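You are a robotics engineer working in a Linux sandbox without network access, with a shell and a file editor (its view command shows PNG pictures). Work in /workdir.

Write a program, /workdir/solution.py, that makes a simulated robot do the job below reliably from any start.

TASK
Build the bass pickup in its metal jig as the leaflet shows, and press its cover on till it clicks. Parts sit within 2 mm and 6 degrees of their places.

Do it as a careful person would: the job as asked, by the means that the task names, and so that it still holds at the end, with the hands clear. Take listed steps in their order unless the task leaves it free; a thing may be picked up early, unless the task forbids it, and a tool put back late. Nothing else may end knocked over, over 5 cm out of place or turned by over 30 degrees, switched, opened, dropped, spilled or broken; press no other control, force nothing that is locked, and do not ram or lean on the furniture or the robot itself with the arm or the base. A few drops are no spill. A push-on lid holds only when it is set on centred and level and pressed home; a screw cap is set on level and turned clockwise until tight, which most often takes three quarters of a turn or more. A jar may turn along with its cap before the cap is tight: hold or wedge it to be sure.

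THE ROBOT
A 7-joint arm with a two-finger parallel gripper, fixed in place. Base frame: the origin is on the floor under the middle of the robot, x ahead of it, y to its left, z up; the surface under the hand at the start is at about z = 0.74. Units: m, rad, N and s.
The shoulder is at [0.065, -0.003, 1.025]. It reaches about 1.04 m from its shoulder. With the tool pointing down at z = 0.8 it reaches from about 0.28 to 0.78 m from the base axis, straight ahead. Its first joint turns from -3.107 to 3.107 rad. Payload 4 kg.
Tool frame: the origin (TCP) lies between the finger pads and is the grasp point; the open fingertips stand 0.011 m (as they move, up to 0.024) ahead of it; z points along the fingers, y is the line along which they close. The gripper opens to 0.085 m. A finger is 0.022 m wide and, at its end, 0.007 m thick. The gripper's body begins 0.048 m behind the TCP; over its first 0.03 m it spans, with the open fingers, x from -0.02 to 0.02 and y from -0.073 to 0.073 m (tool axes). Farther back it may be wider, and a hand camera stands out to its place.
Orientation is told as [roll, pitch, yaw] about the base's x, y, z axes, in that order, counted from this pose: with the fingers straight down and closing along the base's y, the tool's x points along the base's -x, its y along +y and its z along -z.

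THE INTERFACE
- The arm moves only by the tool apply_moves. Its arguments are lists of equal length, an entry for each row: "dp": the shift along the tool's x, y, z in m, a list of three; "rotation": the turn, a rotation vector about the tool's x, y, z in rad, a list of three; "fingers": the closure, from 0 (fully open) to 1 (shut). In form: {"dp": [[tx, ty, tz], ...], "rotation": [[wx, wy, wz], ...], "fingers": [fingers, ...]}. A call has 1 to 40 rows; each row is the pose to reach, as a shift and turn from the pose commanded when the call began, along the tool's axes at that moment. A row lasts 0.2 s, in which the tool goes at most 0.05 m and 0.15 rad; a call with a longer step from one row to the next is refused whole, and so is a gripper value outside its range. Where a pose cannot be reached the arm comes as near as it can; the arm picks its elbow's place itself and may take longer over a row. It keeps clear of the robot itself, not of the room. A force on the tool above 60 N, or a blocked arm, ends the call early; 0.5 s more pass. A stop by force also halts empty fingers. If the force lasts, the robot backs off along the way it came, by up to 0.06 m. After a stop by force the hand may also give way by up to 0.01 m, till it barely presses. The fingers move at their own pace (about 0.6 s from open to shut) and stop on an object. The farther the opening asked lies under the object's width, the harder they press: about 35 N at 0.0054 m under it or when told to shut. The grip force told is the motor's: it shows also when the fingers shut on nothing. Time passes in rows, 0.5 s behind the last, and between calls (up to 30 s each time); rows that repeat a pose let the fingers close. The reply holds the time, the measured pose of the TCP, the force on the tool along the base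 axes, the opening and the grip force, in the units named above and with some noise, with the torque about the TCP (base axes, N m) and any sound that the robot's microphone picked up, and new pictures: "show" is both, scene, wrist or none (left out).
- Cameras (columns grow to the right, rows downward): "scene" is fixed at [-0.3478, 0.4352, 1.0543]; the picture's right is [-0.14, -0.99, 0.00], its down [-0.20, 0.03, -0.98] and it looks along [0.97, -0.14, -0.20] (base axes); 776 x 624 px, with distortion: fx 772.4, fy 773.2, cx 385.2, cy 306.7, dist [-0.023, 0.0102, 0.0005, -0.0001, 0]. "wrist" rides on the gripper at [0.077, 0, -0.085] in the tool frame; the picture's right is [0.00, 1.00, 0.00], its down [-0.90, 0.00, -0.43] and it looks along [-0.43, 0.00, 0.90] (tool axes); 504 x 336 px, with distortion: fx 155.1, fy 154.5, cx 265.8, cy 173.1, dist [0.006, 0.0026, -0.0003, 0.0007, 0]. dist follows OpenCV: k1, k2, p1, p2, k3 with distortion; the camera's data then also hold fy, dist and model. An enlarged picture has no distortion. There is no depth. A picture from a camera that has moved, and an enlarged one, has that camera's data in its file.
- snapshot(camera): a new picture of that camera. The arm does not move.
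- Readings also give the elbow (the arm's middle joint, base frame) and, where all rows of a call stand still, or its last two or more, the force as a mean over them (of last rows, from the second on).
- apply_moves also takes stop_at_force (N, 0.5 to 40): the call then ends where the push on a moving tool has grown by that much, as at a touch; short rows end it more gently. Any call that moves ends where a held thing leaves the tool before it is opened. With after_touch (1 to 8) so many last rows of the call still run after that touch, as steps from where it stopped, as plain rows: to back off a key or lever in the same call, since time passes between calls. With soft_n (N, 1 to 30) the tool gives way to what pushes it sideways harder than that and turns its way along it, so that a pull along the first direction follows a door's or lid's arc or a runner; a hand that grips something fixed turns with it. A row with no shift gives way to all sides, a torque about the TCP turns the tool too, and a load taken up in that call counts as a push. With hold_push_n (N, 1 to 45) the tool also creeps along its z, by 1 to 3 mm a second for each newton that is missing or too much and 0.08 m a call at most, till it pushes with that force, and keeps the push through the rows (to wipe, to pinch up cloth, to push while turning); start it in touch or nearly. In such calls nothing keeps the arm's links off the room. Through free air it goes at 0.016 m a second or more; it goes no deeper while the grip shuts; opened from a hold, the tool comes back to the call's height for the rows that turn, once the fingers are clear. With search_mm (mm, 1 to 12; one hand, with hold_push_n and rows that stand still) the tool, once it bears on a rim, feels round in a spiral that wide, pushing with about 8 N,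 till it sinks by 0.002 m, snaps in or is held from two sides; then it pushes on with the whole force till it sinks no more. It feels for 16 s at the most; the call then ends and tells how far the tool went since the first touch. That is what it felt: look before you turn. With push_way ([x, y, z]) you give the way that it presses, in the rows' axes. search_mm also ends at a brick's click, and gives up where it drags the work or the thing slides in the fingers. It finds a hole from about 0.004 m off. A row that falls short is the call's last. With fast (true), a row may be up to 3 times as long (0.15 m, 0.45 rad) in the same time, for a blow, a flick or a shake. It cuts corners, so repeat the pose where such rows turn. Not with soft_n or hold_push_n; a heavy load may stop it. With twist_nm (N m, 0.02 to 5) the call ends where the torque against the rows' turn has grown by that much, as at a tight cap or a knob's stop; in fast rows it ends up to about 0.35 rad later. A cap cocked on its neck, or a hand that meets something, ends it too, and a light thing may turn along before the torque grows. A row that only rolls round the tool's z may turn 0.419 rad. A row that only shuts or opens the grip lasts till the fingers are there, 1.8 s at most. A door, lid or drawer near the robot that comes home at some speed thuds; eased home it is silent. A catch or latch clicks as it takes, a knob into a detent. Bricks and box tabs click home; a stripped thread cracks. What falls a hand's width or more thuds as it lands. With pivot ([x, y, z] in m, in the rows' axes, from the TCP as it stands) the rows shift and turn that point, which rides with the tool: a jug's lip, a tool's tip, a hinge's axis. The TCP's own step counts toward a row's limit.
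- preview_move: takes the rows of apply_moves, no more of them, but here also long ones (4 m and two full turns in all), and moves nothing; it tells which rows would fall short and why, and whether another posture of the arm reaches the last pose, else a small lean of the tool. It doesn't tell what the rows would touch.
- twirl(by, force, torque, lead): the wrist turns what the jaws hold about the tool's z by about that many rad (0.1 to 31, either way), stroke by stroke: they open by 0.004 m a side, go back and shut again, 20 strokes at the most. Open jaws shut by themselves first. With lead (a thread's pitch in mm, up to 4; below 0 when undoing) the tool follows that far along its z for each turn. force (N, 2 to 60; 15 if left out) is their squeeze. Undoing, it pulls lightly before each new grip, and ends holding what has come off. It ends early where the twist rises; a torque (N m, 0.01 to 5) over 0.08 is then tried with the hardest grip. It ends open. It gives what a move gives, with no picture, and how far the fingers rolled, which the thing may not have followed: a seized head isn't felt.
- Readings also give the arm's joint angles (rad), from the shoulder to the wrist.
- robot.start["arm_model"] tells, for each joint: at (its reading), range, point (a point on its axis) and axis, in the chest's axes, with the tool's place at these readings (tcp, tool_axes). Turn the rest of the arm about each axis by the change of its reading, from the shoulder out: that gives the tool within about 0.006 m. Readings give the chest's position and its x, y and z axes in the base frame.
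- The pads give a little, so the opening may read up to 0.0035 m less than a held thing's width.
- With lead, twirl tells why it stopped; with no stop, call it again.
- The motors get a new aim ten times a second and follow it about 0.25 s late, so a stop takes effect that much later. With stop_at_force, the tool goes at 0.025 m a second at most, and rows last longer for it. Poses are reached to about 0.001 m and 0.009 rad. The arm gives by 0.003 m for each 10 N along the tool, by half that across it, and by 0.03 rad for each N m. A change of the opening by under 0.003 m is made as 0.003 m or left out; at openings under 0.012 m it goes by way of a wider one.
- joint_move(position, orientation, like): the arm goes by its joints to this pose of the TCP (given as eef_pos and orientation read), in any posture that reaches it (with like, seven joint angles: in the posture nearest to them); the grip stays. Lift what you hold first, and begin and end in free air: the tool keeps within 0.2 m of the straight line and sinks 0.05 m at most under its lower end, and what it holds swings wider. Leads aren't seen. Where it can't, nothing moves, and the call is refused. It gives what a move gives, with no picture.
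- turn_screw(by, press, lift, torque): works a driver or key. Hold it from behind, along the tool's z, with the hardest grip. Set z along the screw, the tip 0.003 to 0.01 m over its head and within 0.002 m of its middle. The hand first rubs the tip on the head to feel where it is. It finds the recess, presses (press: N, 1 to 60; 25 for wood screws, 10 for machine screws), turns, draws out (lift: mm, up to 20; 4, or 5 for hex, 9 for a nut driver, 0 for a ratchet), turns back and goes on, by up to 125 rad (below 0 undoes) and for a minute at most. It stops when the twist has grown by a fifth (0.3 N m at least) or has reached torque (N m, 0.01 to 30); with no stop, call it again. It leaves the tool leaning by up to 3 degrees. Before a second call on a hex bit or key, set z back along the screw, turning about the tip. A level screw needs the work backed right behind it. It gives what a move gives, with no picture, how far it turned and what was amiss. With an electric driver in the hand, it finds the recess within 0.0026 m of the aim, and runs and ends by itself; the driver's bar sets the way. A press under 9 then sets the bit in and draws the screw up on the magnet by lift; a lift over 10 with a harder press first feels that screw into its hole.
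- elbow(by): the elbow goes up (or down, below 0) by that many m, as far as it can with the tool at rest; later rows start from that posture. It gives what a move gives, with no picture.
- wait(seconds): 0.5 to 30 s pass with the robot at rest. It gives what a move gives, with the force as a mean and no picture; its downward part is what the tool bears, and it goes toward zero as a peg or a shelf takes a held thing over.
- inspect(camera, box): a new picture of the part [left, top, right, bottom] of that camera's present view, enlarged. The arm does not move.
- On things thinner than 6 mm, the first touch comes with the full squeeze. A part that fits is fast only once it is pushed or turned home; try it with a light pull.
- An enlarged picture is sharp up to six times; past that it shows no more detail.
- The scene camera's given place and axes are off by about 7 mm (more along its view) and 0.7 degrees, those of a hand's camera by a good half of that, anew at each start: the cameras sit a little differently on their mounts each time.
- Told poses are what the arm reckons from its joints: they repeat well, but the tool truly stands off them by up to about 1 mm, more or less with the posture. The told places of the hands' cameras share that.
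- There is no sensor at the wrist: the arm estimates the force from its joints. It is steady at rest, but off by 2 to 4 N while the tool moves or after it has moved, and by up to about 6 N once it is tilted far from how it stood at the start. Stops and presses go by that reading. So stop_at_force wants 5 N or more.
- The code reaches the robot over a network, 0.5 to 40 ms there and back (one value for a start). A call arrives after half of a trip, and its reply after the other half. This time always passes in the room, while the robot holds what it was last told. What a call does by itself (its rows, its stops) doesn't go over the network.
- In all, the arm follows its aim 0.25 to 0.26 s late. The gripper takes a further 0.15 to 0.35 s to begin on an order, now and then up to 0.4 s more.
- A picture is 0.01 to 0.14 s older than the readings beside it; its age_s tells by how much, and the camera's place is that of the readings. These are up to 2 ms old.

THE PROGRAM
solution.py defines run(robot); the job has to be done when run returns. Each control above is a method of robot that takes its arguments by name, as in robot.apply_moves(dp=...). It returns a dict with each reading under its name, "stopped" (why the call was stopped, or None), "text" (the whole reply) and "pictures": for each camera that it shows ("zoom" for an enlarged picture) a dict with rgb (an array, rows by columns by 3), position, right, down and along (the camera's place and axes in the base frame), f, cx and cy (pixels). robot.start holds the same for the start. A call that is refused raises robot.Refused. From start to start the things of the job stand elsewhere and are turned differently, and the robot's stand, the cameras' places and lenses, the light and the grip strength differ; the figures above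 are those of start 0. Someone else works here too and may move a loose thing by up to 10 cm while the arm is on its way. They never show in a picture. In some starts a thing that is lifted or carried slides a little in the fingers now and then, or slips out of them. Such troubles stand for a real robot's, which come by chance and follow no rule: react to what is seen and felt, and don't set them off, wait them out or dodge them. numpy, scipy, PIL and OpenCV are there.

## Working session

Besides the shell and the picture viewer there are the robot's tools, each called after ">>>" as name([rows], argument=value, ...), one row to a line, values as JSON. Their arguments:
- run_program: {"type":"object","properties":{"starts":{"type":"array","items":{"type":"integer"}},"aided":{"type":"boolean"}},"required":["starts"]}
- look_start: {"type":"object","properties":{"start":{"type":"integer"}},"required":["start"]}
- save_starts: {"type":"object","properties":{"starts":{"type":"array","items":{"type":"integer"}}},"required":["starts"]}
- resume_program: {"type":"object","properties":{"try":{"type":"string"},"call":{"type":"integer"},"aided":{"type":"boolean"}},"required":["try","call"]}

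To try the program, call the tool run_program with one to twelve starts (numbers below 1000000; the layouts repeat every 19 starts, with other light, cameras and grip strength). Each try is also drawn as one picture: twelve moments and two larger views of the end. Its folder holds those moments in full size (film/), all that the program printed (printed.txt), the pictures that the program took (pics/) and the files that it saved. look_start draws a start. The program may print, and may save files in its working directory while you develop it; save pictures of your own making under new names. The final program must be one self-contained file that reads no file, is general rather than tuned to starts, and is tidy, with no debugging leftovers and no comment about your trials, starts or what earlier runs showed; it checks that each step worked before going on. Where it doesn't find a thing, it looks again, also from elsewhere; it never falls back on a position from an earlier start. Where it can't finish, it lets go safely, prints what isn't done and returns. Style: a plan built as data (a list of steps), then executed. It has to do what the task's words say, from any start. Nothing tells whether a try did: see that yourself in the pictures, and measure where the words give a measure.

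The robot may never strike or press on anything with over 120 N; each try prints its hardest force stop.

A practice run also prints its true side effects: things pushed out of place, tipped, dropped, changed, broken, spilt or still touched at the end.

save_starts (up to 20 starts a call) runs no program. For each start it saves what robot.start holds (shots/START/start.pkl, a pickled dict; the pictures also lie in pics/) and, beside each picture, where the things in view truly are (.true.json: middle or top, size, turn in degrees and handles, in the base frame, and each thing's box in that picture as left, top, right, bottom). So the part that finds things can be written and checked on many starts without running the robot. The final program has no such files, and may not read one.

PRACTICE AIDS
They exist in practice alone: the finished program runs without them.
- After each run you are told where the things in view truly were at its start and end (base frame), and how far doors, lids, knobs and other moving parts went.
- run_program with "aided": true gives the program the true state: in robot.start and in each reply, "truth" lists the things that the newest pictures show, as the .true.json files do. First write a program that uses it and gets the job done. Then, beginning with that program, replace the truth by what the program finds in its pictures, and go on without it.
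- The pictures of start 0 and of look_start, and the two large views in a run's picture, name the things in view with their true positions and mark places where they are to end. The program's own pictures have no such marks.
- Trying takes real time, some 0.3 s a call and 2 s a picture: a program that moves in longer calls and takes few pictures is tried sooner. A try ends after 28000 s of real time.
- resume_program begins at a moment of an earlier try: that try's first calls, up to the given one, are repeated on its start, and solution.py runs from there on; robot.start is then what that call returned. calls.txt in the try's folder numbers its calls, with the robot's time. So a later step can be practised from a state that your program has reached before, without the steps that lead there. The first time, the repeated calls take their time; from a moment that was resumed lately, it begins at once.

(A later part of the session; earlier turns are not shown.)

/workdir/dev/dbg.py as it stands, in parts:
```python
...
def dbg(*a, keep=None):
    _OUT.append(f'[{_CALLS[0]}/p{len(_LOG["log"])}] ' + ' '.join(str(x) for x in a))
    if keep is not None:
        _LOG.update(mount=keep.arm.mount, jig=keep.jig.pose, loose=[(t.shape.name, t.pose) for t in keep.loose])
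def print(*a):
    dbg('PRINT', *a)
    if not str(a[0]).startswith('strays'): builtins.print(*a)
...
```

```bash
cd /workdir && for r in 026_start28 026_start37 025_start36 026_start22 026_start23; do echo == $r; awk '/set in the cover/{p=1} p' runs/$r/dbg.txt | grep "off\|lower\|felt\|seated\|press \|PRINT\|guide\|pick" | sed -E 's/  +/ /g; s/\[ /[/g' | cut -c1-130 | awk '/press [0-9]/{n++; if (n%3!=0) next} {print}' ; done
```

```text
== 026_start28
[314/p76] pick [-12.5 0. 31.2 0. 180. -0. ] cost 1.4 open 61 slant 0
[321/p77] guide [0.21 0.18 -0.02 0. -0. 0.07] 0.68
[321/p77] off [0.33 0.39 29.76 -0.1 -0.12 -0.03]
[323/p78] guide [0.61 0.13 -0. 0. -0. 0.09] 0.64
[323/p78] off [-0.15 0.74 22.68 -0.23 -0.16 -0.04]
[324/p78] lower 16.5 short -0.0 [0.06 0.38] [-1. 0.2 0.1] None
[325/p78] lower 0.0 short 0.8 [-0.06 0.8 ] [-1. 0.8 1. ] None
[328/p79] guide [0.11 0.02 -0.04 -0. -0. 0.03] 0.58
[328/p79] seated [0.22 0.66 0.42 0.58 -0.22 0.03] 0.79
[328/p79] ===== press the cover till it clicks
[333/p79] press 4 [0.68 0.16 -0.3 ] [-1.4 -2.1 6.2] []
[336/p79] press 10 [0.75 -0.05 -0.1 ] [-0.6 -2. 13.4] []
[339/p79] press 16 [0.75 -0.47 0.5 ] [-1.9 -3. 21.1] []
[342/p79] press 22 [0.75 -0.75 0.7 ] [-1.9 -3. 28.1] []
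[345/p79] press 28 [0.75 -1.04 0.8 ] [-1.1 -2.2 35.8] []
[349/p79] PRINT Trying to press the cover till it clicks: the cover has not clicked.
[357/p82] pick [-0. 0. 31.2 -0. -180. 0. ] cost 0.0 open 61 slant 0
[364/p83] guide [0.06 0.29 -0.03 0. -0. 0.04] 0.72
[364/p83] off [0.15 -0.06 29.34 -0.1 0.48 0.03]
[366/p84] guide [-0.08 -0.03 -0.01 0. -0. 0.04] 0.74
[366/p84] off [0.33 0.26 22.17 0.08 -0.06 0.04]
[367/p84] lower 16.5 short -0.0 [-0.17 -0.38] [-3.6 2.3 -0.5] None
[368/p84] lower 0.0 short 0.7 [-0.23 0.47] [-3. 0.7 0.2] None
[371/p85] guide [0.18 0.23 -0.03 0. -0. 0.07] 0.56
[371/p85] seated [-0.32 -0.01 0.11 -0.06 0.06 -0.02] 0.83
[374/p85] press 0 [0.29 0.27 -0.2 ] [0.8 0.2 1. ] []
[377/p85] press 6 [0.15 0.69 -0. ] [-0.4 -1.5 9.1] []
[380/p85] press 12 [-0.21 0.34 0.4 ] [-0.3 -3.1 17.5] []
[383/p85] press 18 [-0.42 0.27 0.6 ] [-1.3 -3. 23.7] []
[386/p85] press 24 [-0.42 0.13 0.7 ] [-1.2 -3. 30.9] []
[389/p85] press 30 [-0.56 -0.01 0.8 ] [-1.2 -2.6 39.8] []
[391/p85] PRINT Trying to press the cover till it clicks: the cover has not clicked.
[399/p88] pick [-0. 0. 31.2 0. -180. 0. ] cost 0.0 open 61 slant 0
[406/p89] guide [-0.01 0.03 -0.03 0. -0. 0. ] 0.77
[406/p89] off [-0.81 0.15 29.26 0.02 0.18 0.01]
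[408/p90] guide [0.07 0.25 -0.02 0. -0. 0.03] 0.7
[408/p90] off [-0.01 -0.11 22.23 0.13 0.07 -0.04]
[409/p90] lower 16.5 short 0.0 [0.13 -0.04] [-0.2 -0.8 -0.6] None
[410/p90] lower 0.0 short 0.5 [-0.01 0.59] [-1.2 0.8 1.8] None
[413/p91] guide [-0.05 0.22 -0.05 -0. -0. -0.01] 0.59
[413/p91] seated [0.2 0.57 -0.31 0.12 -0.41 0.02] 0.81
[418/p91] press 4 [0.24 0.54 0.1 ] [-2.4 -1.9 6.5] []
[421/p91] press 10 [0.1 0.11 0.4 ] [-1.9 -1.4 13.9] []
[424/p91] press 16 [0.24 -0.03 0.5 ] [-1.9 -2.3 20.7] []
[430/p91] PRINT The pickup is built and its cover has clicked.
== 026_start37
[356/p80] pick [0. -0. 31.2 -0. -180. 0. ] cost 0.2 open 61 slant 0
[363/p81] guide [0.13 0.21 -0.01 0. -0. -0.03] 0.71
[363/p81] off [-0.39 0.14 29.21 0. -0.22 0.02]
[365/p82] guide [0.23 0.4 -0.01 0. -0. 0.04] 0.71
[365/p82] off [0.82 0.45 22.62 0.02 -0.31 0.06]
[366/p82] lower 16.5 short 0.0 [0.18 -0.33] [0.1 -0.7 0.5] None
[367/p82] lower 0.0 short 0.7 [-0.1 0.5] [-1. -2.6 1.3] None
[370/p83] guide [0.01 0.38 -0.03 0. -0. -0.04] 0.66
[370/p83] seated [0.15 0.9 0.29 0.59 -0.21 0.07] 0.84
[370/p83] ===== press the cover till it clicks
[375/p83] press 4 [0.05 0.57 -0.2 ] [-1.5 -0.3 6.7] []
[378/p83] press 10 [0.12 0.5 -0.1 ] [-2.3 -1.6 13.7] []
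[381/p83] press 16 [0.13 -0.21 0.4 ] [-1.5 -1. 19.3] []
[384/p83] press 22 [0.27 -0.49 0.6 ] [-2. -1.9 25.4] []
[387/p83] press 28 [0.27 -0.63 0.7 ] [-1.8 -1.7 32.1] []
[390/p83] press 34 [0.27 -0.77 0.5 ] [-2.4 -2.5 40.7] []
[392/p83] PRINT Trying to press the cover till it clicks: the cover has not clicked.
[401/p86] pick [0. -0. 31.2 0. -180. -0. ] cost 0.0 open 61 slant 1
[408/p87] guide [0.22 0.12 -0. 0. 0. -0.02] 0.71
[408/p87] off [0.04 -0.24 29.04 -0.45 0.27 0.1 ]
[410/p88] guide [0.56 0.2 0.01 0. 0. -0.01] 0.72
[410/p88] off [-0.23 -0.35 22.87 -0.36 -0.39 0.05]
[411/p88] lower 16.5 short 0.5 [-0.28 -0.05] [-0.7 -1.2 0.4] None
[412/p88] lower 0.0 short 1.5 [-0.17 -0.86] [-0.3 -2.6 2. ] None
[413/p88] felt [-0.65 0.3 1.07 -0.36 -0.27 0.57] [-1.3 -2.2 1. ] stopped in row 3: it sank and bears again, or is held from two si
[416/p89] guide [-0. 0.26 -0.02 0. -0. -0.1 ] 0.63
[416/p89] seated [0.12 0.38 -0.02 0.03 -0.13 0.36] 0.84
[421/p89] press 4 [0.03 0.38 0.3 ] [-1.1 0. 4.9] []
[424/p89] press 10 [0.1 0.31 0.4 ] [-1.4 -1.1 12.2] []
[427/p89] press 16 [0.17 0.24 0.6 ] [-2.2 -2.2 19.9] []
[432/p89] PRINT The pickup is built and its cover has clicked.
== 025_start36
[368/p84] pick [-10.99 0. 32.84 0. -172. -0. ] cost 6.3 open 61 slant 8
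[375/p85] guide [0.62 -0.19 0.01 -0. 0. -0.04] 0.68
[375/p85] off [-2.32 0.48 28.07 0.02 3.24 -0.23]
[377/p86] guide [0.65 -0.2 0.01 -0. 0. -0.11] 0.69
[377/p86] off [0.39 -0.23 21.52 -0.13 -0.08 0.08]
[378/p86] lower 16.5 short -0.2 [0.32 0.4 ] [2.4 -0.4 0.1] None
[379/p86] lower 0.0 short 0.9 [0.14 0.48] [1.1 -0.7 2.8] None
[382/p87] guide [0.52 -0.17 0.03 0. 0. -0.27] 0.59
[382/p87] seated [0.94 0.53 0.52 -0.17 -0.55 0.28] 0.81
[382/p87] ===== press the cover till it clicks
[387/p87] press 4 [0.39 0.77 -0.2 ] [-1.3 -1.3 8.1] []
[390/p87] press 10 [0.53 0.63 0.2 ] [-1.5 -1.5 15.4] []
[393/p87] press 16 [0.75 0.42 0.5 ] [-1.2 -1.3 22.9] []
[396/p87] press 22 [0.82 0.21 0.6 ] [-1.3 -1.5 30.8] []
[399/p87] press 28 [0.82 0.07 0.7 ] [-2.9 -2. 37.8] []
[402/p87] PRINT Trying to press the cover till it clicks: the cover has not clicked.
[411/p90] pick [0. 0. 31.2 0. 180. -0. ] cost 0.0 open 61 slant 1
[418/p91] guide [0.02 0.14 0. 0. 0. -0.07] 0.74
[418/p91] off [0.24 -0.45 29.15 -0.54 -0.1 -0.16]
[420/p92] guide [0.15 0.06 0.01 0. 0. -0.03] 0.73
[420/p92] off [-0.32 0.39 22.53 -0.09 0.04 -0.21]
[421/p92] lower 16.5 short -0.2 [0.04 -0.25] [0.7 -0.1 -0.3] None
[422/p92] lower 0.0 short 0.2 [-0.11 0.32] [2. -0.9 -0.5] None
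[425/p93] guide [-0.07 0.13 -0.02 0. -0. -0.03] 0.57
[425/p93] seated [-0.01 0.01 -0.09 -0.08 -0.1 -0.23] 0.84
[429/p93] press 2 [-0.41 0.02 0.1 ] [-0.5 -0.5 3.7] []
[432/p93] press 8 [-0.41 0.16 0.3 ] [-1.9 -1.9 12. ] []
[435/p93] press 14 [-0.55 0.16 0.5 ] [-1.8 -1.8 19.9] []
[441/p93] PRINT The pickup is built and its cover has clicked.
== 026_start22
[446/p102] pick [-12.5 0. 31.2 -0. 180. -0. ] cost 1.4 open 61 slant 0
[453/p103] guide [0.36 0.2 0. -0. 0. -0.02] 0.64
[453/p103] off [-0.81 0.27 28.94 -0.14 0.12 0.22]
[455/p104] guide [0.36 0.09 0.01 0. -0. -0.11] 0.62
[455/p104] off [0.35 0.33 21.88 -0.04 0.1 0.4 ]
[456/p104] lower 16.5 short -0.4 [-0.64 0.08] [-0.4 -0.9 1. ] None
[457/p104] lower 0.0 short 0.1 [-0. 0.43] [-0.2 -2.3 1.2] None
[460/p105] guide [0.03 0.39 0.03 0. -0. -0.12] 0.53
[460/p105] seated [0.37 0.17 -0.16 -0.04 -0.18 -0.04] 0.85
[460/p105] ===== press the cover till it clicks
[465/p105] press 4 [-0.51 0.45 0.3 ] [0.1 -2.3 6.4] []
[468/p105] press 10 [-0.58 0.37 0.4 ] [-0.1 -1.7 12.6] []
[471/p105] press 16 [-0.65 0.16 0.6 ] [-0.8 -1.2 20.8] []
[477/p105] PRINT The pickup is built and its cover has clicked.
== 026_start23
[299/p74] pick [0. 0. 31.2 0. -180. -0. ] cost 0.1 open 61 slant 0
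[306/p75] guide [-0.04 0.09 0.01 0. -0. -0.02] 0.67
[306/p75] off [0.55 -0.11 28.72 0.19 -0.06 0.3 ]
[308/p76] guide [0.12 -0.01 0.01 0. -0. -0.07] 0.64
[308/p76] off [-0.3 -0.17 21.97 0.09 -0.2 -0.18]
[309/p76] lower 16.5 short -0.1 [-0.3 -0.03] [-0.3 1.7 1.6] None
[310/p76] lower 0.0 short 0.4 [0.05 0.32] [-1.4 1.4 3.1] None
[313/p77] guide [0. -0.02 -0.01 -0. -0. -0.06] 0.54
[313/p77] seated [0.46 0.18 -0.05 -0.2 -0.3 -0.22] 0.88
[313/p77] ===== press the cover till it clicks
[318/p77] press 4 [0.28 0.34 0.2 ] [-1.4 -1.4 6.7] []
[321/p77] press 10 [0.21 0.27 0.4 ] [-2.5 -2.4 16.3] []
[324/p77] press 16 [-0.07 -0.01 1.5 ] [-1.1 -0.2 20.9] ['snap']
[328/p77] PRINT The pickup is built and its cover has clicked.
```

```bash
cd /workdir && cat dev/src/a_geometry.py | sed -n 1,215p
```

```text
"""Builds a bass pickup in its jig, in the leaflet's order, and presses the cover on till it clicks.

The wrist camera surveys the mat and is calibrated on the jig. Parts are found by fitting their edges
to its pictures. Each one is picked up, measured in the fingers, lined up with what is already in the
jig, set in under a force limit and checked before the next one. Lengths are in metres, except for the
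drawings of the parts and of the hand, which are in millimetres.
"""
import functools
import itertools
from dataclasses import dataclass

import cv2
import numpy as np
from numpy.linalg import inv, norm
from scipy import ndimage
from scipy.spatial.transform import Rotation

MM = 1e-3
DEG = np.pi / 180
SIDES = (1, -1)


class Trouble(Exception):
    """Something did not go as it should."""


# ---------------------------------------------------------------- poses and boxes

def frame(xyz=(0, 0, 0), turn=(0, 0, 0)):
    """The pose at xyz, turned by a rotation vector."""
    pose = np.eye(4)
    pose[:3, :3] = cv2.Rodrigues(np.array(turn, float))[0]
    pose[:3, 3] = xyz
    return pose


def spin(yaw):
    return frame(turn=(0, 0, yaw))


def rise(height):
    return frame((0, 0, height))


def to_pose(vector):
    return frame(vector[:3], vector[3:6])


def to_vector(pose):
    return np.r_[pose[:3, 3], Rotation.from_matrix(pose[:3, :3]).as_rotvec()]


def carry(pose, points):
    return np.asarray(points) @ pose[:3, :3].T + pose[:3, 3]


def carry_edges(pose, edges):
    return np.c_[carry(pose, edges[:, :3]), edges[:, 3:] @ pose[:3, :3].T]


def wrap(angle):
    return (angle + np.pi) % (2 * np.pi) - np.pi


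def heading(pose):
    return np.arctan2(pose[1, 0], pose[0, 0])


def slant(pose):
    """The angle between a pose's z axis and the vertical."""
    return np.arccos(min(1.0, abs(pose[2, 2])))


def apart(a, b):
    """The horizontal distance between two poses."""
    return norm(a[:2, 3] - b[:2, 3])


def box(x, y, z):
    """A box as its lowest and highest corner, from three spans in mm."""
    return np.sort(np.array([x, y, z], float), axis=1).T * MM


def corners(bounds):
    return np.array(list(itertools.product(*np.transpose(bounds))))


def skin(boxes, spacing):
    """Points all over the faces of some boxes."""
    points = []
    for low, high in boxes:
        ticks = [np.linspace(a, b, int((b - a) / spacing) + 2) for a, b in zip(low, high)]
        grid = np.stack(np.meshgrid(*ticks), -1).reshape(-1, 3)
        points.append(grid[(np.isclose(grid, low) | np.isclose(grid, high)).any(1)])
    return np.vstack(points)


def box_distance(boxes, points):
    """The least distance from some points to some boxes; below zero where one is inside."""
    beyond = np.maximum(boxes[:, None, 0] - points, points - boxes[:, None, 1])
    return (norm(np.maximum(beyond, 0), axis=2) + np.minimum(beyond.max(2), 0)).min(initial=1.0)


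def screened(boxes, eye, points):
    """For each point, whether one of the boxes stands between it and the eye."""
    rays = points - eye + 1e-12
    cuts = (boxes[:, :, None] - eye) / rays
    enter, leave = cuts.min(1).max(2), cuts.max(1).min(2)
    return ((enter < leave) & (enter > 0) & (enter < 0.995)).any(0)


def least_squares(residuals, size, rounds=2):
    """Gauss-Newton from zero; residuals(x) gives the residuals and their weights."""
    x = np.zeros(size)
    for _ in range(rounds):
        error, weight = residuals(x)
        slope = np.array([residuals(x + 1e-6 * axis)[0] - error for axis in np.eye(size)]).T / 1e-6
        x = x - np.linalg.solve(slope.T @ (slope * weight[:, None]), slope.T @ (weight * error))
    return x


# ---------------------------------------------------------------- drawings of the parts
# A part's origin is the middle of its foot and its x axis runs along it. An edge is a row of
# points, each with the edge's direction there.

def line(a, b, count):
    a, b = np.array(a, float), np.array(b, float)
    along = (np.arange(count)[:, None] + 0.5) / count
    return np.c_[(a + along * (b - a)) * MM, np.tile((b - a) / norm(b - a), (count, 1))]


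def arc(x, y, z, radius, count, start=0, end=360):
    angle = (start + (np.arange(count) + 0.5) / count * (end - start)) * DEG
    cos, sin = np.cos(angle), np.sin(angle)
    return np.c_[np.c_[x + radius * cos, y + radius * sin, z + 0 * cos] * MM, -sin, cos, 0 * cos]


def rectangle(x, y, z, half_x, half_y, count_x, count_y, corner=0.7):
    a, b = half_x - corner, half_y - corner
    return np.vstack([line((x + s * a, y + s * half_y, z), (x - s * a, y + s * half_y, z), count_x) for s in SIDES]
                     + [line((x + s * half_x, y - s * b, z), (x + s * half_x, y + s * b, z), count_y) for s in SIDES])


class Hold:
    """A way to pinch a part: two faces this far apart, this long and spanning some heights, and how high
    the fingertips best stand on them. The faces may lie off the part's middle, and across it."""

    def __init__(self, width, length, heights, tips, middle=(0, 0), turn=0):
        self.width, self.slide = width * MM, max(length / 2 - 11, 8) * MM
        self.pose = frame(np.r_[middle, tips] * MM, (0, 0, turn * DEG))
        faces = [box((-length / 2, length / 2), (y, y), np.subtract(heights, tips)) for y in (-width / 2, width / 2)]
        self.faces = np.array([np.unique(skin([face], 1.5 * MM), axis=0) for face in faces])


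class Shape:
    """A kind of thing: its size, its edges (the outline first), the boxes that make it up, and its holds.

    Gleams are streaks of light that help to find it, but not to measure it.
    A part that has fallen over is a shape of its own. It names the upright kind, and the pose within
    itself that has to be set flat on the mat for it to be upright again."""

    def __init__(self, name, size, edges, boxes=None, holds=(), gleams=(), kind=None, righting=None):
        edges = list(edges)
        self.name, self.holds, self.kind, self.righting = name, holds, kind or self, righting
        self.size = np.array(size) * MM
        self.outline, self.edges, self.pattern = edges[0], np.vstack(edges), np.vstack([*edges, *gleams])
        self.bounds = box((-size[0] / 2, size[0] / 2), (-size[1] / 2, size[1] / 2), (0, size[2]))
        self.boxes = np.array(boxes or [self.bounds])
        self.skin = skin(self.boxes, 4 * MM)


COLUMNS = (-28.5, -9.5, 9.5, 28.5)
ROW = 11.1
JIG_TOP = 17.9
RAIL_TOP = 23.0


def jig_edges():
    yield rectangle(0, 0, 16.8, 69.71, 44.81, 30, 20, 3)
    for i, j in itertools.product(SIDES, SIDES):
        yield arc(i * 60.89, j * 35.94, 18.8, 3.99, 12)
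        yield line((i * 17.24, j * 26.4, RAIL_TOP), (i * 17.24, j * 29.8, RAIL_TOP), 3)
        for x, y in ((45.55, 25.44), (51.03, 30.79)):
            yield line((i * x, 0, RAIL_TOP), (i * x, j * (y - 1), RAIL_TOP), 8)
            yield line((i * 18.2, j * y, RAIL_TOP), (i * (x - 1), j * y, RAIL_TOP), 10)


def baseplate_edges():
    yield rectangle(0, 0, 2, 45, 24.75, 20, 12, 8)
    for s in SIDES:
        yield rectangle(0, s * 19.64, 10, 35, 2.28, 16, 2)
        yield rectangle(s * 32.07, 0, 5.9, 1.47, 4.98, 2, 8)
        for x in (-19, 0, 19):
            yield rectangle(x, s * 7.74, 5.9, 2.96, 1.78, 5, 2)


def bobbin_edges():
    yield np.vstack([line((s * 31.2, s * 10.7, 12), (-s * 31.2, s * 10.7, 12), 24) for s in SIDES]
                    + [arc(s * 31.2, 0, 12, 10.7, 16, -90 * s, 180 - 90 * s) for s in SIDES])
    for x, radius, count in [(38, 1.8, 8), (-38, 1.8, 8)] + [(x, 4.91, 20) for x in COLUMNS]:
        yield arc(x, 0, 12, radius, count)


JIG = Shape("jig", (140, 90, RAIL_TOP), jig_edges(),
            [box((-70, 70), (-45, 45), (0, 16.8)), box((-68, 68), (-43, 43), (16, JIG_TOP))]
            + [box((i * 45.6, i * 51), (-30.8, 30.8), (JIG_TOP, RAIL_TOP)) for i in SIDES]
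            + [box((i * 17.3, i * 51), (j * 25.5, j * 30.8), (JIG_TOP, RAIL_TOP)) for i in SIDES for j in SIDES])
BLOCK = Shape("pole block", (150, 73, 16),
              [rectangle(0, 0, 16, 75.1, 36.4, 40, 20, 2)]
              + [arc(2 * x, s * 19, 16, 5, 12) for x in COLUMNS for s in SIDES])
BASEPLATE = Shape("baseplate", (90, 49.5, 22), baseplate_edges(),
                  [box((-44, 44), (-24.5, 24.5), (0, 2)), box((-33.5, 33.5), (-9.5, 9.5), (2, 5.9))]
                  + [box((-35, 35), (s * 17.4, s * 21.9), (2, 10)) for s in SIDES]
                  + [box((i * 36.5, i * 39.5), (j * 9.6, j * 12.6), (2, 22)) for i in SIDES for j in SIDES],
                  [Hold(43.8, 70, (2, 10), 4)] + [Hold(4.5, 70, (2, 10), 6.5, (0, s * 19.64)) for s in SIDES]
```

```bash
cd /workdir && sed -n 215,315p dev/src/a_geometry.py; cat dev/src/c_arm.py
```

```text
                  [Hold(43.8, 70, (2, 10), 4)] + [Hold(4.5, 70, (2, 10), 6.5, (0, s * 19.64)) for s in SIDES]
                  + [Hold(25.2, 1, (2, 22), 11.5, (s * 38, 0)) for s in SIDES])
BAR = Shape("ferrite bar", (59.3, 10.7, 8), [rectangle(0, 0, 8, 29.62, 5.36, 30, 10)],
            holds=[Hold(10.7, 59.3, (0, 8), 3), Hold(59.3, 3, (0, 7.5), 2, turn=90)])
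BOBBIN = Shape("bobbin", (83.8, 21.4, 12), bobbin_edges(),
               [box((-34, 34), (-10.7, 10.7), (0, 12)), box((-41.9, 41.9), (-6, 6), (0, 12))],
               [Hold(21.4, 62.4, (0, 12), 6)])
POLE = Shape("pole piece", (9.5, 9.5, 22), [arc(0, 0, 21.5, 4.3, 24)], holds=[Hold(9.5, 0, (0, 21), 12)])
COVER = Shape("cover", (89.7, 49.4, 22),
              [rectangle(0, 0, 22, 44.85, 24.7, 24, 12, 8)] + [arc(x, s * ROW, 22, 5.28, 16) for x in COLUMNS for s in SIDES],
              [box((-44.85, 44.85), (-18, 18), (0, 22)), box((-38, 38), (-24.7, 24.7), (0, 22))],
              [Hold(49.4, 72, (0, 22), 10)])
BAR_ON_SIDE = Shape("ferrite bar", (59.3, 8, 10.7), [rectangle(0, 0, 10.7, 29.62, 4, 30, 8)],
                    holds=[Hold(59.3, 2, (0, 10), 3, turn=90), Hold(8, 59.3, (0, 10.7), 4)],
                    kind=BAR, righting=frame((0, -4 * MM, 0), (-60 * DEG, 0, 0)) @ frame((0, -5 * MM, 0)))
LYING_POLE = Shape("pole piece", (22, 9.5, 9.5), [rectangle(0, 0, 7, 10.7, 3.6, 16, 8)],
                   holds=[Hold(9.5, 20, (4.75, 4.75), 0.5), Hold(22, 2, (1, 8), 2, turn=90)],
                   gleams=[line((-9, y, 7.5), (9, y, 7.5), 10) for y in (-1.8, 0, 1.8)],
                   kind=POLE, righting=frame((-11 * MM, 0, 4.75 * MM), (0, 90 * DEG, 0)))

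# A pole seen from close by, from its -x side. Over the mat it mirrors the green, and only its top stands out.
POLE_TOP = np.vstack([arc(0, 0, 21.03, 4.8, 24, 90, 270), arc(0, 0, 22, 3.83, 14, -55, 55)])
POLE_IN_HAND = np.vstack([arc(0, 0, 22, 3.83, 40), arc(0, 0, 21.03, 4.8, 14, 100, 260), arc(0, 0, 0.3, 4.75, 14, 125, 235)])


@dataclass(eq=False)
class Thing:
    shape: Shape
    pose: np.ndarray

    def corners(self, margin=0.0):
        return carry(self.pose, corners(self.shape.bounds + [[-margin, -margin, 0], [margin, margin, 0]]))

    def gap(self, points):
        return box_distance(self.shape.boxes, carry(inv(self.pose), points))

    def above(self, height):
        """The shift by some height along the thing's own z axis."""
        return frame(height * self.pose[:3, 2])

    @property
    def top(self):
        return self.pose @ rise(self.shape.size[2])

    @property
    def middle(self):
        return carry(self.pose, (0, 0, 2 * MM))


def skins(things):
    return np.vstack([carry(thing.pose, thing.shape.skin) for thing in things])


# ---------------------------------------------------------------- drawing of the hand

FULL_OPENING = 0.085
FINGERS_DOWN = np.diag([-1.0, 1.0, -1.0, 1.0])


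def tip_reach(opening):
    """How far the fingertips stand ahead of the TCP; they swing forward as they shut."""
    return np.sqrt(0.0575 ** 2 - (opening / 2 - 0.0055) ** 2) - 0.033


def fingertips_on(place):
    """The tool pose at which the shut fingertips just touch a place from above."""
    return place @ rise(tip_reach(0)) @ FINGERS_DOWN


def finger_boxes(opening):
    """Both fingers in steps, from the fingertips back to the knuckles."""
    pad, tip = opening / 2 / MM, tip_reach(opening) / MM
    knuckle = 63 + pad / 4
    steps = ((11, pad + 7, tip - 6, tip), (11, pad + 13, tip - 38, tip - 6), (20, pad + 31, tip - 62, tip - 38),
             (20, (pad + 33 + knuckle) / 2, tip - 78, tip - 62), (20, knuckle, -110, tip - 78))
    return np.array([box((-x, x), (s * pad, s * y), z) for x, y, *z in steps for s in SIDES])


@functools.lru_cache(256)
def hand_boxes(opening):
    """The fingers, the palm, the wrist and the camera."""
    return np.vstack([finger_boxes(opening),
                      [box((-20, 20), (-40, 40), (-110, -48)), box((-38, 38), (-38, 38), (-110, -68)),
                       box((-46, 46), (-46, 46), (-300, -110)),
                       box((-58, 100), (-17, 17), (-115, -72)), box((0, 80), (-46, 46), (-160, -135))]])


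@functools.cache
def hand_skin(opening_cm):
    return skin(hand_boxes(opening_cm / 100), 0.014)


def hand_points(opening):
    return hand_skin(round(opening * 100 + 0.3))


def hand_gap(boxes, tool, points):
    """The least distance from the hand's boxes to some points."""
    near = carry(inv(tool), points)
    by_fingers = (abs(near) < [0.026, 0.09, 0.06]).all(1) & (near[:, 2] < 0.032)
    return box_distance(boxes, near[by_fingers | (near[:, 2] < -0.06)])

# ---------------------------------------------------------------- the arm

SHOULDER = np.array([0.06, 0.0, 1.025])
UPPER_ARM, FOREARM, WRIST_BEHIND_TCP = 0.4208, 0.3143, 0.3095
REACH = 0.72
ROLL_LIMIT = 2.9


def posture(tool):
    """A tool pose as place, lean and yaw; the yaw is counted as the last joint would wind to it."""
    axis = np.cross([0, 0, -1.0], tool[:3, 2])
    lean = axis / np.sinc(slant(tool) / np.pi)
    yaw = heading(frame(turn=-lean) @ tool @ FINGERS_DOWN)
    return np.r_[tool[:3, 3], lean[:2], neutral_yaw(tool) + wrap(yaw - neutral_yaw(tool))]


def from_posture(p):
    return frame(p[:3], (p[3], p[4], 0)) @ spin(p[5]) @ FINGERS_DOWN


def wrist_centre(tool):
    return carry(tool, (0, 0, -WRIST_BEHIND_TCP))


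def neutral_yaw(tool):
    """The yaw at which the last joint is in the middle of its range, with the tool at this place."""
    x, y, _ = wrist_centre(tool) - SHOULDER
    return np.arctan2(y, x) - np.pi


def forearm(tool):
    """The forearm's pose: from the elbow, z to the wrist, y across the plane in which the arm bends.

    Left to itself, the arm keeps its shoulder, its elbow and the tool's axis in one plane."""
    span = min(norm(wrist_centre(tool) - SHOULDER), REACH)
    out = (wrist_centre(tool) - SHOULDER) / norm(wrist_centre(tool) - SHOULDER)
    down = tool[:3, 2] - (tool[:3, 2] @ out) * out
    down /= norm(down)
    dip = np.arccos(min(1.0, (span ** 2 + FOREARM ** 2 - UPPER_ARM ** 2) / (2 * span * FOREARM)))
    z, x = np.cos(dip) * out + np.sin(dip) * down, np.cos(dip) * down - np.sin(dip) * out
    return np.vstack([np.c_[x, np.cross(z, x), z, wrist_centre(tool) - FOREARM * z], [0, 0, 0, 1]])


def reachable(tool, roll_limit=ROLL_LIMIT):
    """Whether the arm gets to a tool pose with none of its wrist's joints at an end."""
    if not 0.25 < norm(wrist_centre(tool) - SHOULDER) < REACH or slant(tool) > 64 * DEG or tool[2, 2] > 0:
        return False
    wrist = forearm(tool)[:3, :3].T @ tool[:3, :3]
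    yaw = posture(tool)[5] - neutral_yaw(tool)
    roll = yaw + wrap(np.arctan2(wrist[1, 0], -wrist[1, 1]) - yaw)
    return wrist[2, 2] > np.cos(1.97) and max(abs(yaw), abs(roll)) < roll_limit


def within_reach(tool):
    """The tool at the same place, leaning outward as far as the arm needs to get there."""
    x, y, _ = tool[:3, 3] - SHOULDER
    for lean in np.arange(0, 46, 2) * DEG:
        leaning = frame(tool[:3, 3], lean * np.array([y, -x, 0]) / np.hypot(x, y)) @ frame(-tool[:3, 3]) @ tool
        if norm(wrist_centre(leaning) - SHOULDER) < REACH - 0.004:
            break
    return leaning


def at_height(tool, z):
    return rise(z - tool[2, 3]) @ tool


def between(start, end, stride, turn=0.12):
    """Evenly spaced tool poses from one to another, without the first."""
    a, b = posture(start), posture(end)
    count = int(max(norm((b - a)[:3]) / stride, (norm((b - a)[3:5]) + abs((b - a)[5])) / turn)) + 1
    return [from_posture(a + (b - a) * (i + 1) / count) for i in range(count)]


def path(stations, stride):
    """The rows that lead from the first of some tool poses through the others, with a pause at each."""
    return [row for a, b in zip(stations, stations[1:]) for row in between(a, b, stride) + [b]]


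class Arm:
    """Moves the hand and takes pictures with its camera."""

    def __init__(self, robot):
        self.robot = robot
        self.asked = FULL_OPENING               # the opening that the fingers go to in every move
        self.heard = []
        self.take_readings(robot.start)
        self.aim = self.pose                    # the commanded pose, from which a call's rows count
        self.lens = robot.start["pictures"]["wrist"]
        self.mount = inv(self.pose) @ told_pose(self.lens)

    def take_readings(self, reply):
        turn = Rotation.from_euler("xyz", reply["orientation"]).as_rotvec()
        self.pose = frame(reply["eef_pos"], turn) @ FINGERS_DOWN
        self.opening = max(reply["width"], 0.0)
        self.force = np.array(reply["wrist_force"])
        self.joints, self.stopped = reply["joint angles"], reply["stopped"]
        if "heard" in reply:
            self.heard.append(str(reply["heard"]))

    def send(self, rows, in_touch=False, **options):
        """Goes through tool poses, one to a row, till the last one or a stop."""
        for first in range(0, len(rows), 40):
            batch = rows[first:first + 40]
            moves = np.array([to_vector(inv(self.aim) @ row) for row in batch])
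            reply = self.robot.apply_moves(dp=moves[:, :3].tolist(), rotation=moves[:, 3:].tolist(),
                                           fingers=[1 - float(self.asked) / FULL_OPENING] * len(moves), **options)
            self.take_readings(reply)
            lag = to_vector(inv(batch[-1]) @ self.pose)
            strayed = not in_touch and (norm(lag[:3]) > 2.5 * MM or norm(lag[3:]) > DEG)
            if self.stopped or strayed or "now the measured one" in reply["text"]:
                self.aim = self.pose
                return
            self.aim = batch[-1] if in_touch else batch[-1] @ to_pose(lag / 5)

    def move(self, *stations, stride=0.025, **options):
        self.send(path([self.aim, *stations], stride), **options)

    def keep_elbow_up(self):
        if abs(self.joints[2]) > 0.5:
            self.take_readings(self.robot.elbow(by=0.4))
            self.aim = self.pose

    def feel_for_hole(self):
        self.send([self.aim] * 3, hold_push_n=8, search_mm=3)
        self.aim = self.pose

    def set_opening(self, opening):
        self.asked = min(opening, FULL_OPENING)
        self.send([self.aim] * 3, in_touch=True)

    def look(self, points=None):
        """A picture that just takes in the points, or else the whole view."""
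        full = np.array(self.lens["rgb"].shape[1::-1], float)
        low, high = np.zeros(2), full
        if points is not None:
            seen = carry(inv(self.pose @ self.mount), points)
            pixels = self.lens["f"] * seen[:, :2] / np.maximum(seen[:, 2:], 0.01) + [self.lens["cx"], self.lens["cy"]]
            low, high = np.clip(pixels.min(0), 0, full), np.clip(pixels.max(0), 0, full)
        size = full * np.clip(((high - low + 6) / full).max(), 1 / 6, 1)
        corner = np.clip((low + high - size) / 2, 0, full - size)
        reply = self.robot.inspect(camera="wrist", box=[int(edge) for edge in (*corner, *(corner + size))])
        return Picture(reply["pictures"]["zoom"], self)
```

```bash
cd /workdir && cat > dev/cv.py <<'E'
import re,glob,sys
import numpy as np
def nums(s): return [float(x) for x in re.findall(r'-?\d+\.\d*', s)]
for f in sorted(glob.glob('runs/02[3-9]_start*/dbg.txt')+glob.glob('runs/0[3-9]?_start*/dbg.txt')):
    step='';bp=None;g=None;low=None;seat=None;last=None;pend=False
    for l in open(f):
        l=l.split('] ',1)[-1]
        if l.startswith('====='): step=l
        if l.startswith('guide'): g=nums(l)
        if l.startswith('lower'): low=nums(l)
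        if l.startswith('seated'):
            if 'baseplate' in step: bp=np.array(nums(l)[:6]); bg=g
            if 'cover' in step: seat=np.array(nums(l)[:6]); sg=g; sl=low
        if l.startswith('press '): last=l
        if ('not clicked' in l or 'has clicked' in l) and seat is not None and bp is not None:
            print(f[5:16].ljust(11),'OK ' if 'has clicked' in l else 'NO ', 'bp %5.2f %5.2f y%5.2f'%(bp[0],bp[1],bp[5]),'| cov %5.2f %5.2f %5.2f r%5.2f p%5.2f y%5.2f'%tuple(seat),'| g %5.2f %5.2f'%tuple(sg[:2]),'| low s%4.1f %5.2f %5.2f'%tuple(sl[1:4]), '| F %.0f'%nums(last)[5])
E
python3 dev/cv.py
```

```text
023_start6/ OK  bp -0.02  0.23 y-0.05 | cov  0.47 -0.08  0.17 r 0.03 p-0.09 y-0.09 | g  0.37  0.21 | low s 0.5  0.39  0.04 | F 24
024_start19 OK  bp  0.23  0.10 y 0.11 | cov  0.52  0.02 -0.04 r 0.08 p-0.37 y-0.23 | g -0.18  0.07 | low s 0.4  0.19 -0.08 | F 22
024_start20 OK  bp -0.06  0.46 y-0.13 | cov  0.11  0.38  0.19 r-0.07 p-0.07 y 0.25 | g -0.04  0.20 | low s 0.4 -0.23  0.78 | F 23
024_start21 OK  bp -0.05 -0.37 y 0.09 | cov -0.12 -0.46  0.06 r-0.19 p-0.21 y 0.11 | g  0.11  0.30 | low s 0.3  0.01 -0.32 | F 22
024_start24 OK  bp  0.13 -0.23 y-0.04 | cov  0.53  0.19 -0.01 r-0.10 p-0.18 y-0.03 | g  0.11 -0.17 | low s 0.8  0.43 -0.07 | F 22
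024_start26 OK  bp  0.20 -0.29 y-0.18 | cov  0.15 -0.20  0.19 r-0.23 p-0.15 y-0.05 | g  0.22  0.09 | low s 0.3 -0.13  0.20 | F 24
024_start31 OK  bp  0.21  0.08 y 0.18 | cov  0.31 -0.31  0.00 r-0.16 p-0.18 y 0.02 | g -0.12  0.39 | low s 0.4 -0.05 -0.61 | F 22
024_start32 OK  bp  0.18  0.27 y 0.24 | cov  0.01 -0.24 -0.09 r-0.17 p-0.08 y 0.07 | g -0.49  0.22 | low s 0.3 -0.04  0.02 | F 21
024_start34 OK  bp -0.00  0.24 y-0.13 | cov  0.18  0.21  0.10 r-0.17 p-0.30 y-0.07 | g  0.11 -0.13 | low s 0.3  0.37  0.45 | F 24
025_start35 OK  bp  0.35  0.24 y 0.10 | cov  0.18  0.22  0.30 r 0.15 p-0.08 y-0.15 | g  0.05  0.36 | low s 0.3 -0.40  0.45 | F 20
025_start36 NO  bp  0.02 -0.08 y-0.15 | cov  0.94  0.53  0.52 r-0.17 p-0.55 y 0.28 | g  0.52 -0.17 | low s 0.9  0.14  0.48 | F 42
025_start36 OK  bp  0.02 -0.08 y-0.15 | cov -0.01  0.01 -0.09 r-0.08 p-0.10 y-0.23 | g -0.07  0.13 | low s 0.2 -0.11  0.32 | F 22
026_start22 OK  bp  0.42  0.15 y-0.11 | cov  0.37  0.17 -0.16 r-0.04 p-0.18 y-0.04 | g  0.03  0.39 | low s 0.1 -0.00  0.43 | F 26
026_start23 OK  bp  0.29 -0.26 y 0.00 | cov  0.46  0.18 -0.05 r-0.20 p-0.30 y-0.22 | g  0.00 -0.02 | low s 0.4  0.05  0.32 | F 21
026_start25 OK  bp  0.04  0.34 y-0.29 | cov  0.05  0.24 -0.13 r-0.16 p-0.17 y 0.12 | g  0.07  0.33 | low s 0.3 -0.12  0.10 | F 20
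026_start27 OK  bp  0.05  0.13 y 0.20 | cov  0.05 -0.44  0.08 r-0.12 p-0.21 y-0.23 | g  0.13  0.06 | low s 1.0 -0.11 -0.40 | F 19
026_start28 NO  bp  0.72 -0.05 y-0.02 | cov  0.22  0.66  0.42 r 0.58 p-0.22 y 0.03 | g  0.11  0.02 | low s 0.8 -0.06  0.80 | F 41
026_start28 NO  bp  0.72 -0.05 y-0.02 | cov -0.32 -0.01  0.11 r-0.06 p 0.06 y-0.02 | g  0.18  0.23 | low s 0.7 -0.23  0.47 | F 40
026_start28 OK  bp  0.72 -0.05 y-0.02 | cov  0.20  0.57 -0.31 r 0.12 p-0.41 y 0.02 | g -0.05  0.22 | low s 0.5 -0.01  0.59 | F 24
026_start29 OK  bp  0.05  0.47 y-0.02 | cov  0.03 -0.24 -0.03 r-0.52 p-0.13 y-0.07 | g -0.47 -0.23 | low s 0.2  0.17  0.29 | F 25
026_start30 OK  bp  0.46  0.06 y-0.15 | cov -0.69  0.17  0.25 r-0.04 p 0.24 y 0.01 | g  0.18  0.06 | low s 0.8 -0.27  0.28 | F 24
026_start33 OK  bp  0.26  0.32 y-0.34 | cov  0.02  0.12  0.11 r-0.15 p-0.04 y-0.18 | g -0.00  0.16 | low s 0.2 -0.40  0.19 | F 22
026_start37 NO  bp  0.03  0.24 y-0.05 | cov  0.15  0.90  0.29 r 0.59 p-0.21 y 0.07 | g  0.01  0.38 | low s 0.7 -0.10  0.50 | F 41
026_start37 OK  bp  0.03  0.24 y-0.05 | cov  0.12  0.38 -0.02 r 0.03 p-0.13 y 0.36 | g -0.00  0.26 | low s 1.5 -0.17 -0.86 | F 21
026_start54 OK  bp  0.35 -0.10 y 0.02 | cov  0.65 -0.72  0.41 r-0.63 p-0.67 y-0.29 | g -0.14  0.19 | low s 0.8  0.39 -0.79 | F 22
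```

```bash
cd /workdir && f(){ sed -E 's/  +/ /g; s/\[ /[/g' | cut -c1-150; }; grep -B12 -A14 "does not go in" runs/026_start30/dbg.txt | grep -v travel | f; echo; grep -B8 -A8 "did not close" runs/026_start33/dbg.txt | grep -v travel | f
```

```text
[89/p33] shut 21.5 [0. -0.3 1.4] [-0.14 -0.12 -0.52 -0.17 0.17 0.15]
[92/p34] held [-0.71 0.04 -0.2 -0.04 0.34 0.18] 0.62
[92/p34] guide [-0.11 -0. -0. 0. -0. -0.01] 0.68
[92/p34] off [-0.1 -0.21 23.55 -0.27 0.34 0.33]
[94/p35] held [0.09 0.03 -0.07 -0.04 0.03 -0.01] 0.61
[94/p35] guide [0.1 0.14 -0.02 0. -0. 0.03] 0.73
[94/p35] off [0.21 -0.22 14.09 0.04 -0.03 0.28]
[95/p35] lower 8.5 short -0.4 [-0.21 0.07] [1.1 0.5 -1.3] None
[96/p35] lower 0.0 short 1.7 [-0.54 0.48] [0.7 -0.5 3.9] None
[97/p35] ! stopped in row 3: it sank and bears again, or is held from two sides; the commanded pose is now the measured one None 
[97/p35] felt [-0.26 -0.93 1.5 1.53 0.2 0.05] [0.9 0.6 -0.5] stopped in row 3: it sank and bears again, or is held from two sides; the commanded pose 
[97/p35] PRINT Trying to set in the rear bobbin: the rear bobbin does not go in.
[100/p36] held [-0.01 -0.02 -0.12 -0.04 0.22 -0.03] 0.64
[100/p36] guide [-0.08 -0.77 -0.01 0. -0. 0.17] 0.61
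[100/p36] off [0.57 0.64 23.36 0.06 0.31 -0.12]
[102/p37] held [0.09 0.01 -0.07 -0.01 0.04 -0.02] 0.66
[102/p37] guide [0.78 -0.66 -0.01 0. -0. -0. ] 0.67
[102/p37] off [-1.09 -0.17 14.89 0.04 0.35 0.03]
[103/p37] lower 8.5 short 0.9 [-0.68 -0.2 ] [-0.6 2.5 0. ] None
[104/p37] lower 0.0 short 1.5 [-0.66 -0.17] [-0.8 1.9 1.5] None
[105/p37] ! stopped in row 3: it sank and bears again, or is held from two sides; the commanded pose is now the measured one None 
[105/p37] felt [-2.26 1.51 1.29 -0.53 -0.39 0.31] [1.1 -0.6 -0.5] stopped in row 3: it sank and bears again, or is held from two sides; the commanded 
[108/p38] guide [-0.29 0.39 -0.01 -0. -0. -0.04] 0.64
[108/p38] seated [-0.29 0.46 0.18 -0.29 -0.85 0.28] 0.65
[111/p38] touch 0.31 [-0.2 -2. 7.7]

[77/p32] seated [-0.03 -0.4 0.51 0.28 -0.21 0.24] 0.8
[80/p32] touch -0.01 [-0.2 -2.9 6.3]
[81/p32] ===== set in the rear bobbin
[84/p33] look bobbin [202.31 559.18 740. 0. -0. 92.31] [-1.47 -0.04]
[84/p33] pick [0. 0. 30.26 -0. -180. -0. ] cost 0.3 open 33 slant 0
[88/p33] shut 0.0 [-0.5 -0.3 1.7] [0.19 -0.1 0.58 -0.11 -0.11 -0.15]
[89/p33] PRINT Trying to set in the rear bobbin: the fingers did not close on the bobbin.
[92/p34] look bobbin [258.98 639.02 740.05 -0. 0. 36.03] [-1.5 -0.88]
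[92/p34] pick [0. 0. 30.26 0. -180. 0. ] cost 0.7 open 33 slant 0
[96/p34] shut 21.2 [0.9 0.4 0.8] [0.04 0.31 -0.39 -0.29 -0.23 -0.15]
[99/p35] held [-0.39 0.23 0. -0.04 0.11 -0.12] 0.71
[99/p35] guide [0.17 0.02 0.01 0. 0. 0.03] 0.81
```

```bash
cd /workdir && cat > dev/lw.py <<'E'
import re,glob,collections
import numpy as np
def nums(s): return [float(x) for x in re.findall(r'-?\d+\.\d*', s)]
D=collections.defaultdict(list)
for f in sorted(glob.glob('runs/02[0-9]_start*/dbg.txt')+glob.glob('runs/0[3-9]?_start*/dbg.txt')):
    step='';prev=''
    for l in open(f):
        l=l.split('] ',1)[-1]
        if l.startswith('====='): step=[k for k in ('pole','baseplate','bar','bobbin','cover','jig','hand') if k in l][0]
        if l.startswith('lower'):
            D[step,'2nd' if prev.startswith('lower') else '1st'].append(nums(l)[1])
        if l.startswith('touch'): D[step,'touch'].append(nums(l)[0])
        prev=l
for k,v in sorted(D.items()):
    v=np.sort(v); print(k,len(v),'min',v[:2],'med',np.median(v),'top',v[-7:])
E
python3 dev/lw.py
```

```text
('', '1st') 9 min [-0.2 -0.1] med 0.2 top [-0.   0.1  0.2  0.7  0.7  0.8  2.5]
('', '2nd') 4 min [-0.2  0.5] med 0.6 top [-0.2  0.5  0.7  0.7]
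('', 'touch') 10 min [-0.94 -0.74] med 0.545 top [-0.24  0.53  0.56  0.57  0.57  0.74  0.74]
('bar', '1st') 31 min [-0.3 -0.2] med 0.1 top [0.4 0.4 0.4 0.5 3.1 3.5 3.9]
('bar', 'touch') 32 min [-5.35 -0.16] med 0.2 top [0.33 0.37 0.37 0.39 0.39 0.39 2.13]
('baseplate', '1st') 30 min [-0.9 -0.7] med -0.1 top [0.1 0.1 0.3 0.3 0.3 0.3 0.5]
('baseplate', '2nd') 25 min [-0.2 -0.2] med 0.3 top [0.4 0.4 0.4 0.4 0.4 0.7 0.7]
('bobbin', '1st') 56 min [-1.2 -0.9] med -0.2 top [0.3 0.3 0.4 0.5 0.5 0.7 0.9]
('bobbin', '2nd') 51 min [-0.5 -0.3] med 0.6 top [0.8 0.9 0.9 0.9 1.5 1.7 1.8]
('bobbin', 'touch') 55 min [-0.22 -0.15] med 0.2 top [0.41 0.41 0.41 0.42 0.42 0.42 0.6 ]
('cover', '1st') 33 min [-0.7 -0.7] med -0.1 top [0.5 6.7 6.9 6.9 6.9 7.  7.5]
('cover', '2nd') 27 min [0.1 0.2] med 0.4 top [0.8 0.8 0.8 0.8 0.9 1.  1.5]
('jig', 'touch') 32 min [-1.44 -1.04] med -0.34 top [-0.04 -0.04 -0.04  0.06  0.16  0.26  0.36]
('pole', '1st') 209 min [-1.1 -1. ] med -0.2 top [3.6 3.8 3.8 3.9 4.  4.  4.5]
('pole', '2nd') 202 min [-0.6 -0.5] med 0.0 top [0.5 0.5 0.5 0.6 0.6 0.6 0.8]
('pole', 'touch') 212 min [-2.35 -2.32] med 0.29 top [0.6 0.6 0.6 0.6 0.6 0.6 0.8]
```

```bash
cd /workdir && f(){ sed -E 's/  +/ /g; s/\[ /[/g' | cut -c1-170; }; grep -B2 -A2 "lower 16.5 short [67]" runs/02?_start*/dbg.txt | grep -v "guide\|held" | sed 's/runs.//; s/.dbg.txt.//' | f | head -30; echo; grep -A2 "lower 16.0 short [1-9]" runs/02[4-6]_start*/dbg.txt | grep "lower\|felt" | sed 's/runs.//; s/.dbg.txt.//' | f | cut -c1-120| head -30
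```

```text
025_start22[396/p103] off [0.45 0.37 23.69 -0.35 -0.09 -0.13]
025_start22[397/p103] lower 16.5 short 6.9 [0.44 0.59] [-2.9 -3.6 12.3] None
025_start22[398/p103] felt [-1.27 3.69 23.89 0.16 -0.15 -0.17] [-3.7 0.4 5.4] None
025_start22[398/p103] PRINT Trying to set in the cover: the cover does not go in.
--
025_start22[404/p105] off [0. 0.46 23.81 -0.17 0.03 -0.14]
025_start22[405/p105] lower 16.5 short 6.9 [0.23 0.64] [-3. -1.8 10.8] None
025_start22[406/p105] felt [-1.25 -0.24 23.25 -0.22 -0.77 0.42] [0.1 -2.9 10.4] None
025_start22[406/p105] PRINT Trying to set in the cover: the cover does not go in.
--
025_start22[414/p108] off [-0.85 -0.04 23.86 -0.08 -0.01 0.05]
025_start22[415/p108] lower 16.5 short 6.7 [-0.55 0.62] [-3.3 -3. 13.3] None
025_start22[416/p108] felt [-3.95 1.96 23.27 -0.47 -0.31 1.94] [-2.1 -3. 9. ] None
025_start22[416/p108] PRINT Trying to set in the cover: the cover does not go in.
--
025_start22[424/p111] off [0.32 0.12 23.94 0.03 0.03 0.12]
025_start22[425/p111] lower 16.5 short 6.9 [0.4 0.42] [-2. -2.8 12.9] None
025_start22[426/p111] felt [-2.12 1.45 23.27 -0.31 -0.66 -0.85] [-1. -3.9 9.3] None
025_start22[426/p111] PRINT Trying to set in the cover: the cover does not go in.
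--
025_start22[432/p113] off [-0.74 0.81 23.83 -0.14 0.1 0.27]
025_start22[433/p113] lower 16.5 short 7.0 [-0.48 1.08] [-2.4 -1.1 11.4] None
025_start22[434/p113] felt [-2.88 2.99 23.44 -0.42 -0.14 1.61] [-3. -3. 9.4] None
025_start22[434/p113] PRINT Trying to set in the cover: the cover does not go in.
--
025_start22[440/p115] off [-0.38 -0.05 23.96 -0.05 0.18 0.06]
025_start22[441/p115] ! stopped in row 3: the force on the tool changed by as much as was asked; the commanded pose now lies on the row's line, as far along as the tool g
025_start22[441/p115] lower 16.5 short 7.5 [-0.16 0.15] [-1.1 -1. 2.8] stopped in row 3: the force on the tool changed by as much as was asked; the commanded pose now lie
025_start22[442/p115] felt [-2.62 1.69 23.39 0.12 -0.34 -1.23] [-2.1 -4.4 9.9] None
025_start22[442/p115] PRINT Trying to set in the cover: the cover does not go in.

024_start20[198/p55] lower 16.0 short 3.9 [-0.52 0.93] [-2.2 -2.7 7.2] None
024_start20[199/p55] felt [2.1 -1.67 8.39 0.75 0.06 -0.12] [-0.2 -0.4 3.2] stopped in row 3: it sank and bears again, or
024_start20[207/p58] lower 16.0 short 3.8 [-0.18 0.95] [-1. -1.3 6.9] None
024_start20[208/p58] felt [0.52 -0.6 8.69 0.56 -0.04 0.18] [-0.2 -2.3 4.4] stopped in row 3: it sank and bears again, or
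024_start21[327/p83] lower 16.0 short 4.5 [-0.13 0.91] [0.4 0.1 7.7] None
024_start21[328/p83] felt [-0.22 0.54 9.72 0.26 -1.27 -0.2 ] [1. -0.4 2.4] stopped in row 3: it sank and bears again, or
025_start22[323/p76] lower 16.0 short 4.0 [0.07 0.89] [-1. -0.5 5.4] None
025_start22[324/p76] felt [2.05 -0.95 8.38 -0.34 0.77 0.13] [-0.8 -0.1 3.4] stopped in row 3: it sank and bears again, o
026_start22[293/p73] lower 16.0 short 3.8 [-0.34 1.44] [-1.5 -0.9 7.3] None
026_start22[294/p73] felt [0.68 -0.96 9.49 -0.26 1.19 0.43] [-0.9 -1.4 2.3] stopped in row 3: it sank and bears again, o
026_start33[230/p66] lower 16.0 short 4.0 [-0.33 0.51] [0.9 -1.2 7.1] None
026_start33[231/p66] felt [3.29 0.31 8.34 0.86 0.02 0.21] [0.9 0.9 0.2] stopped in row 3: it sank and bears again, or is
```

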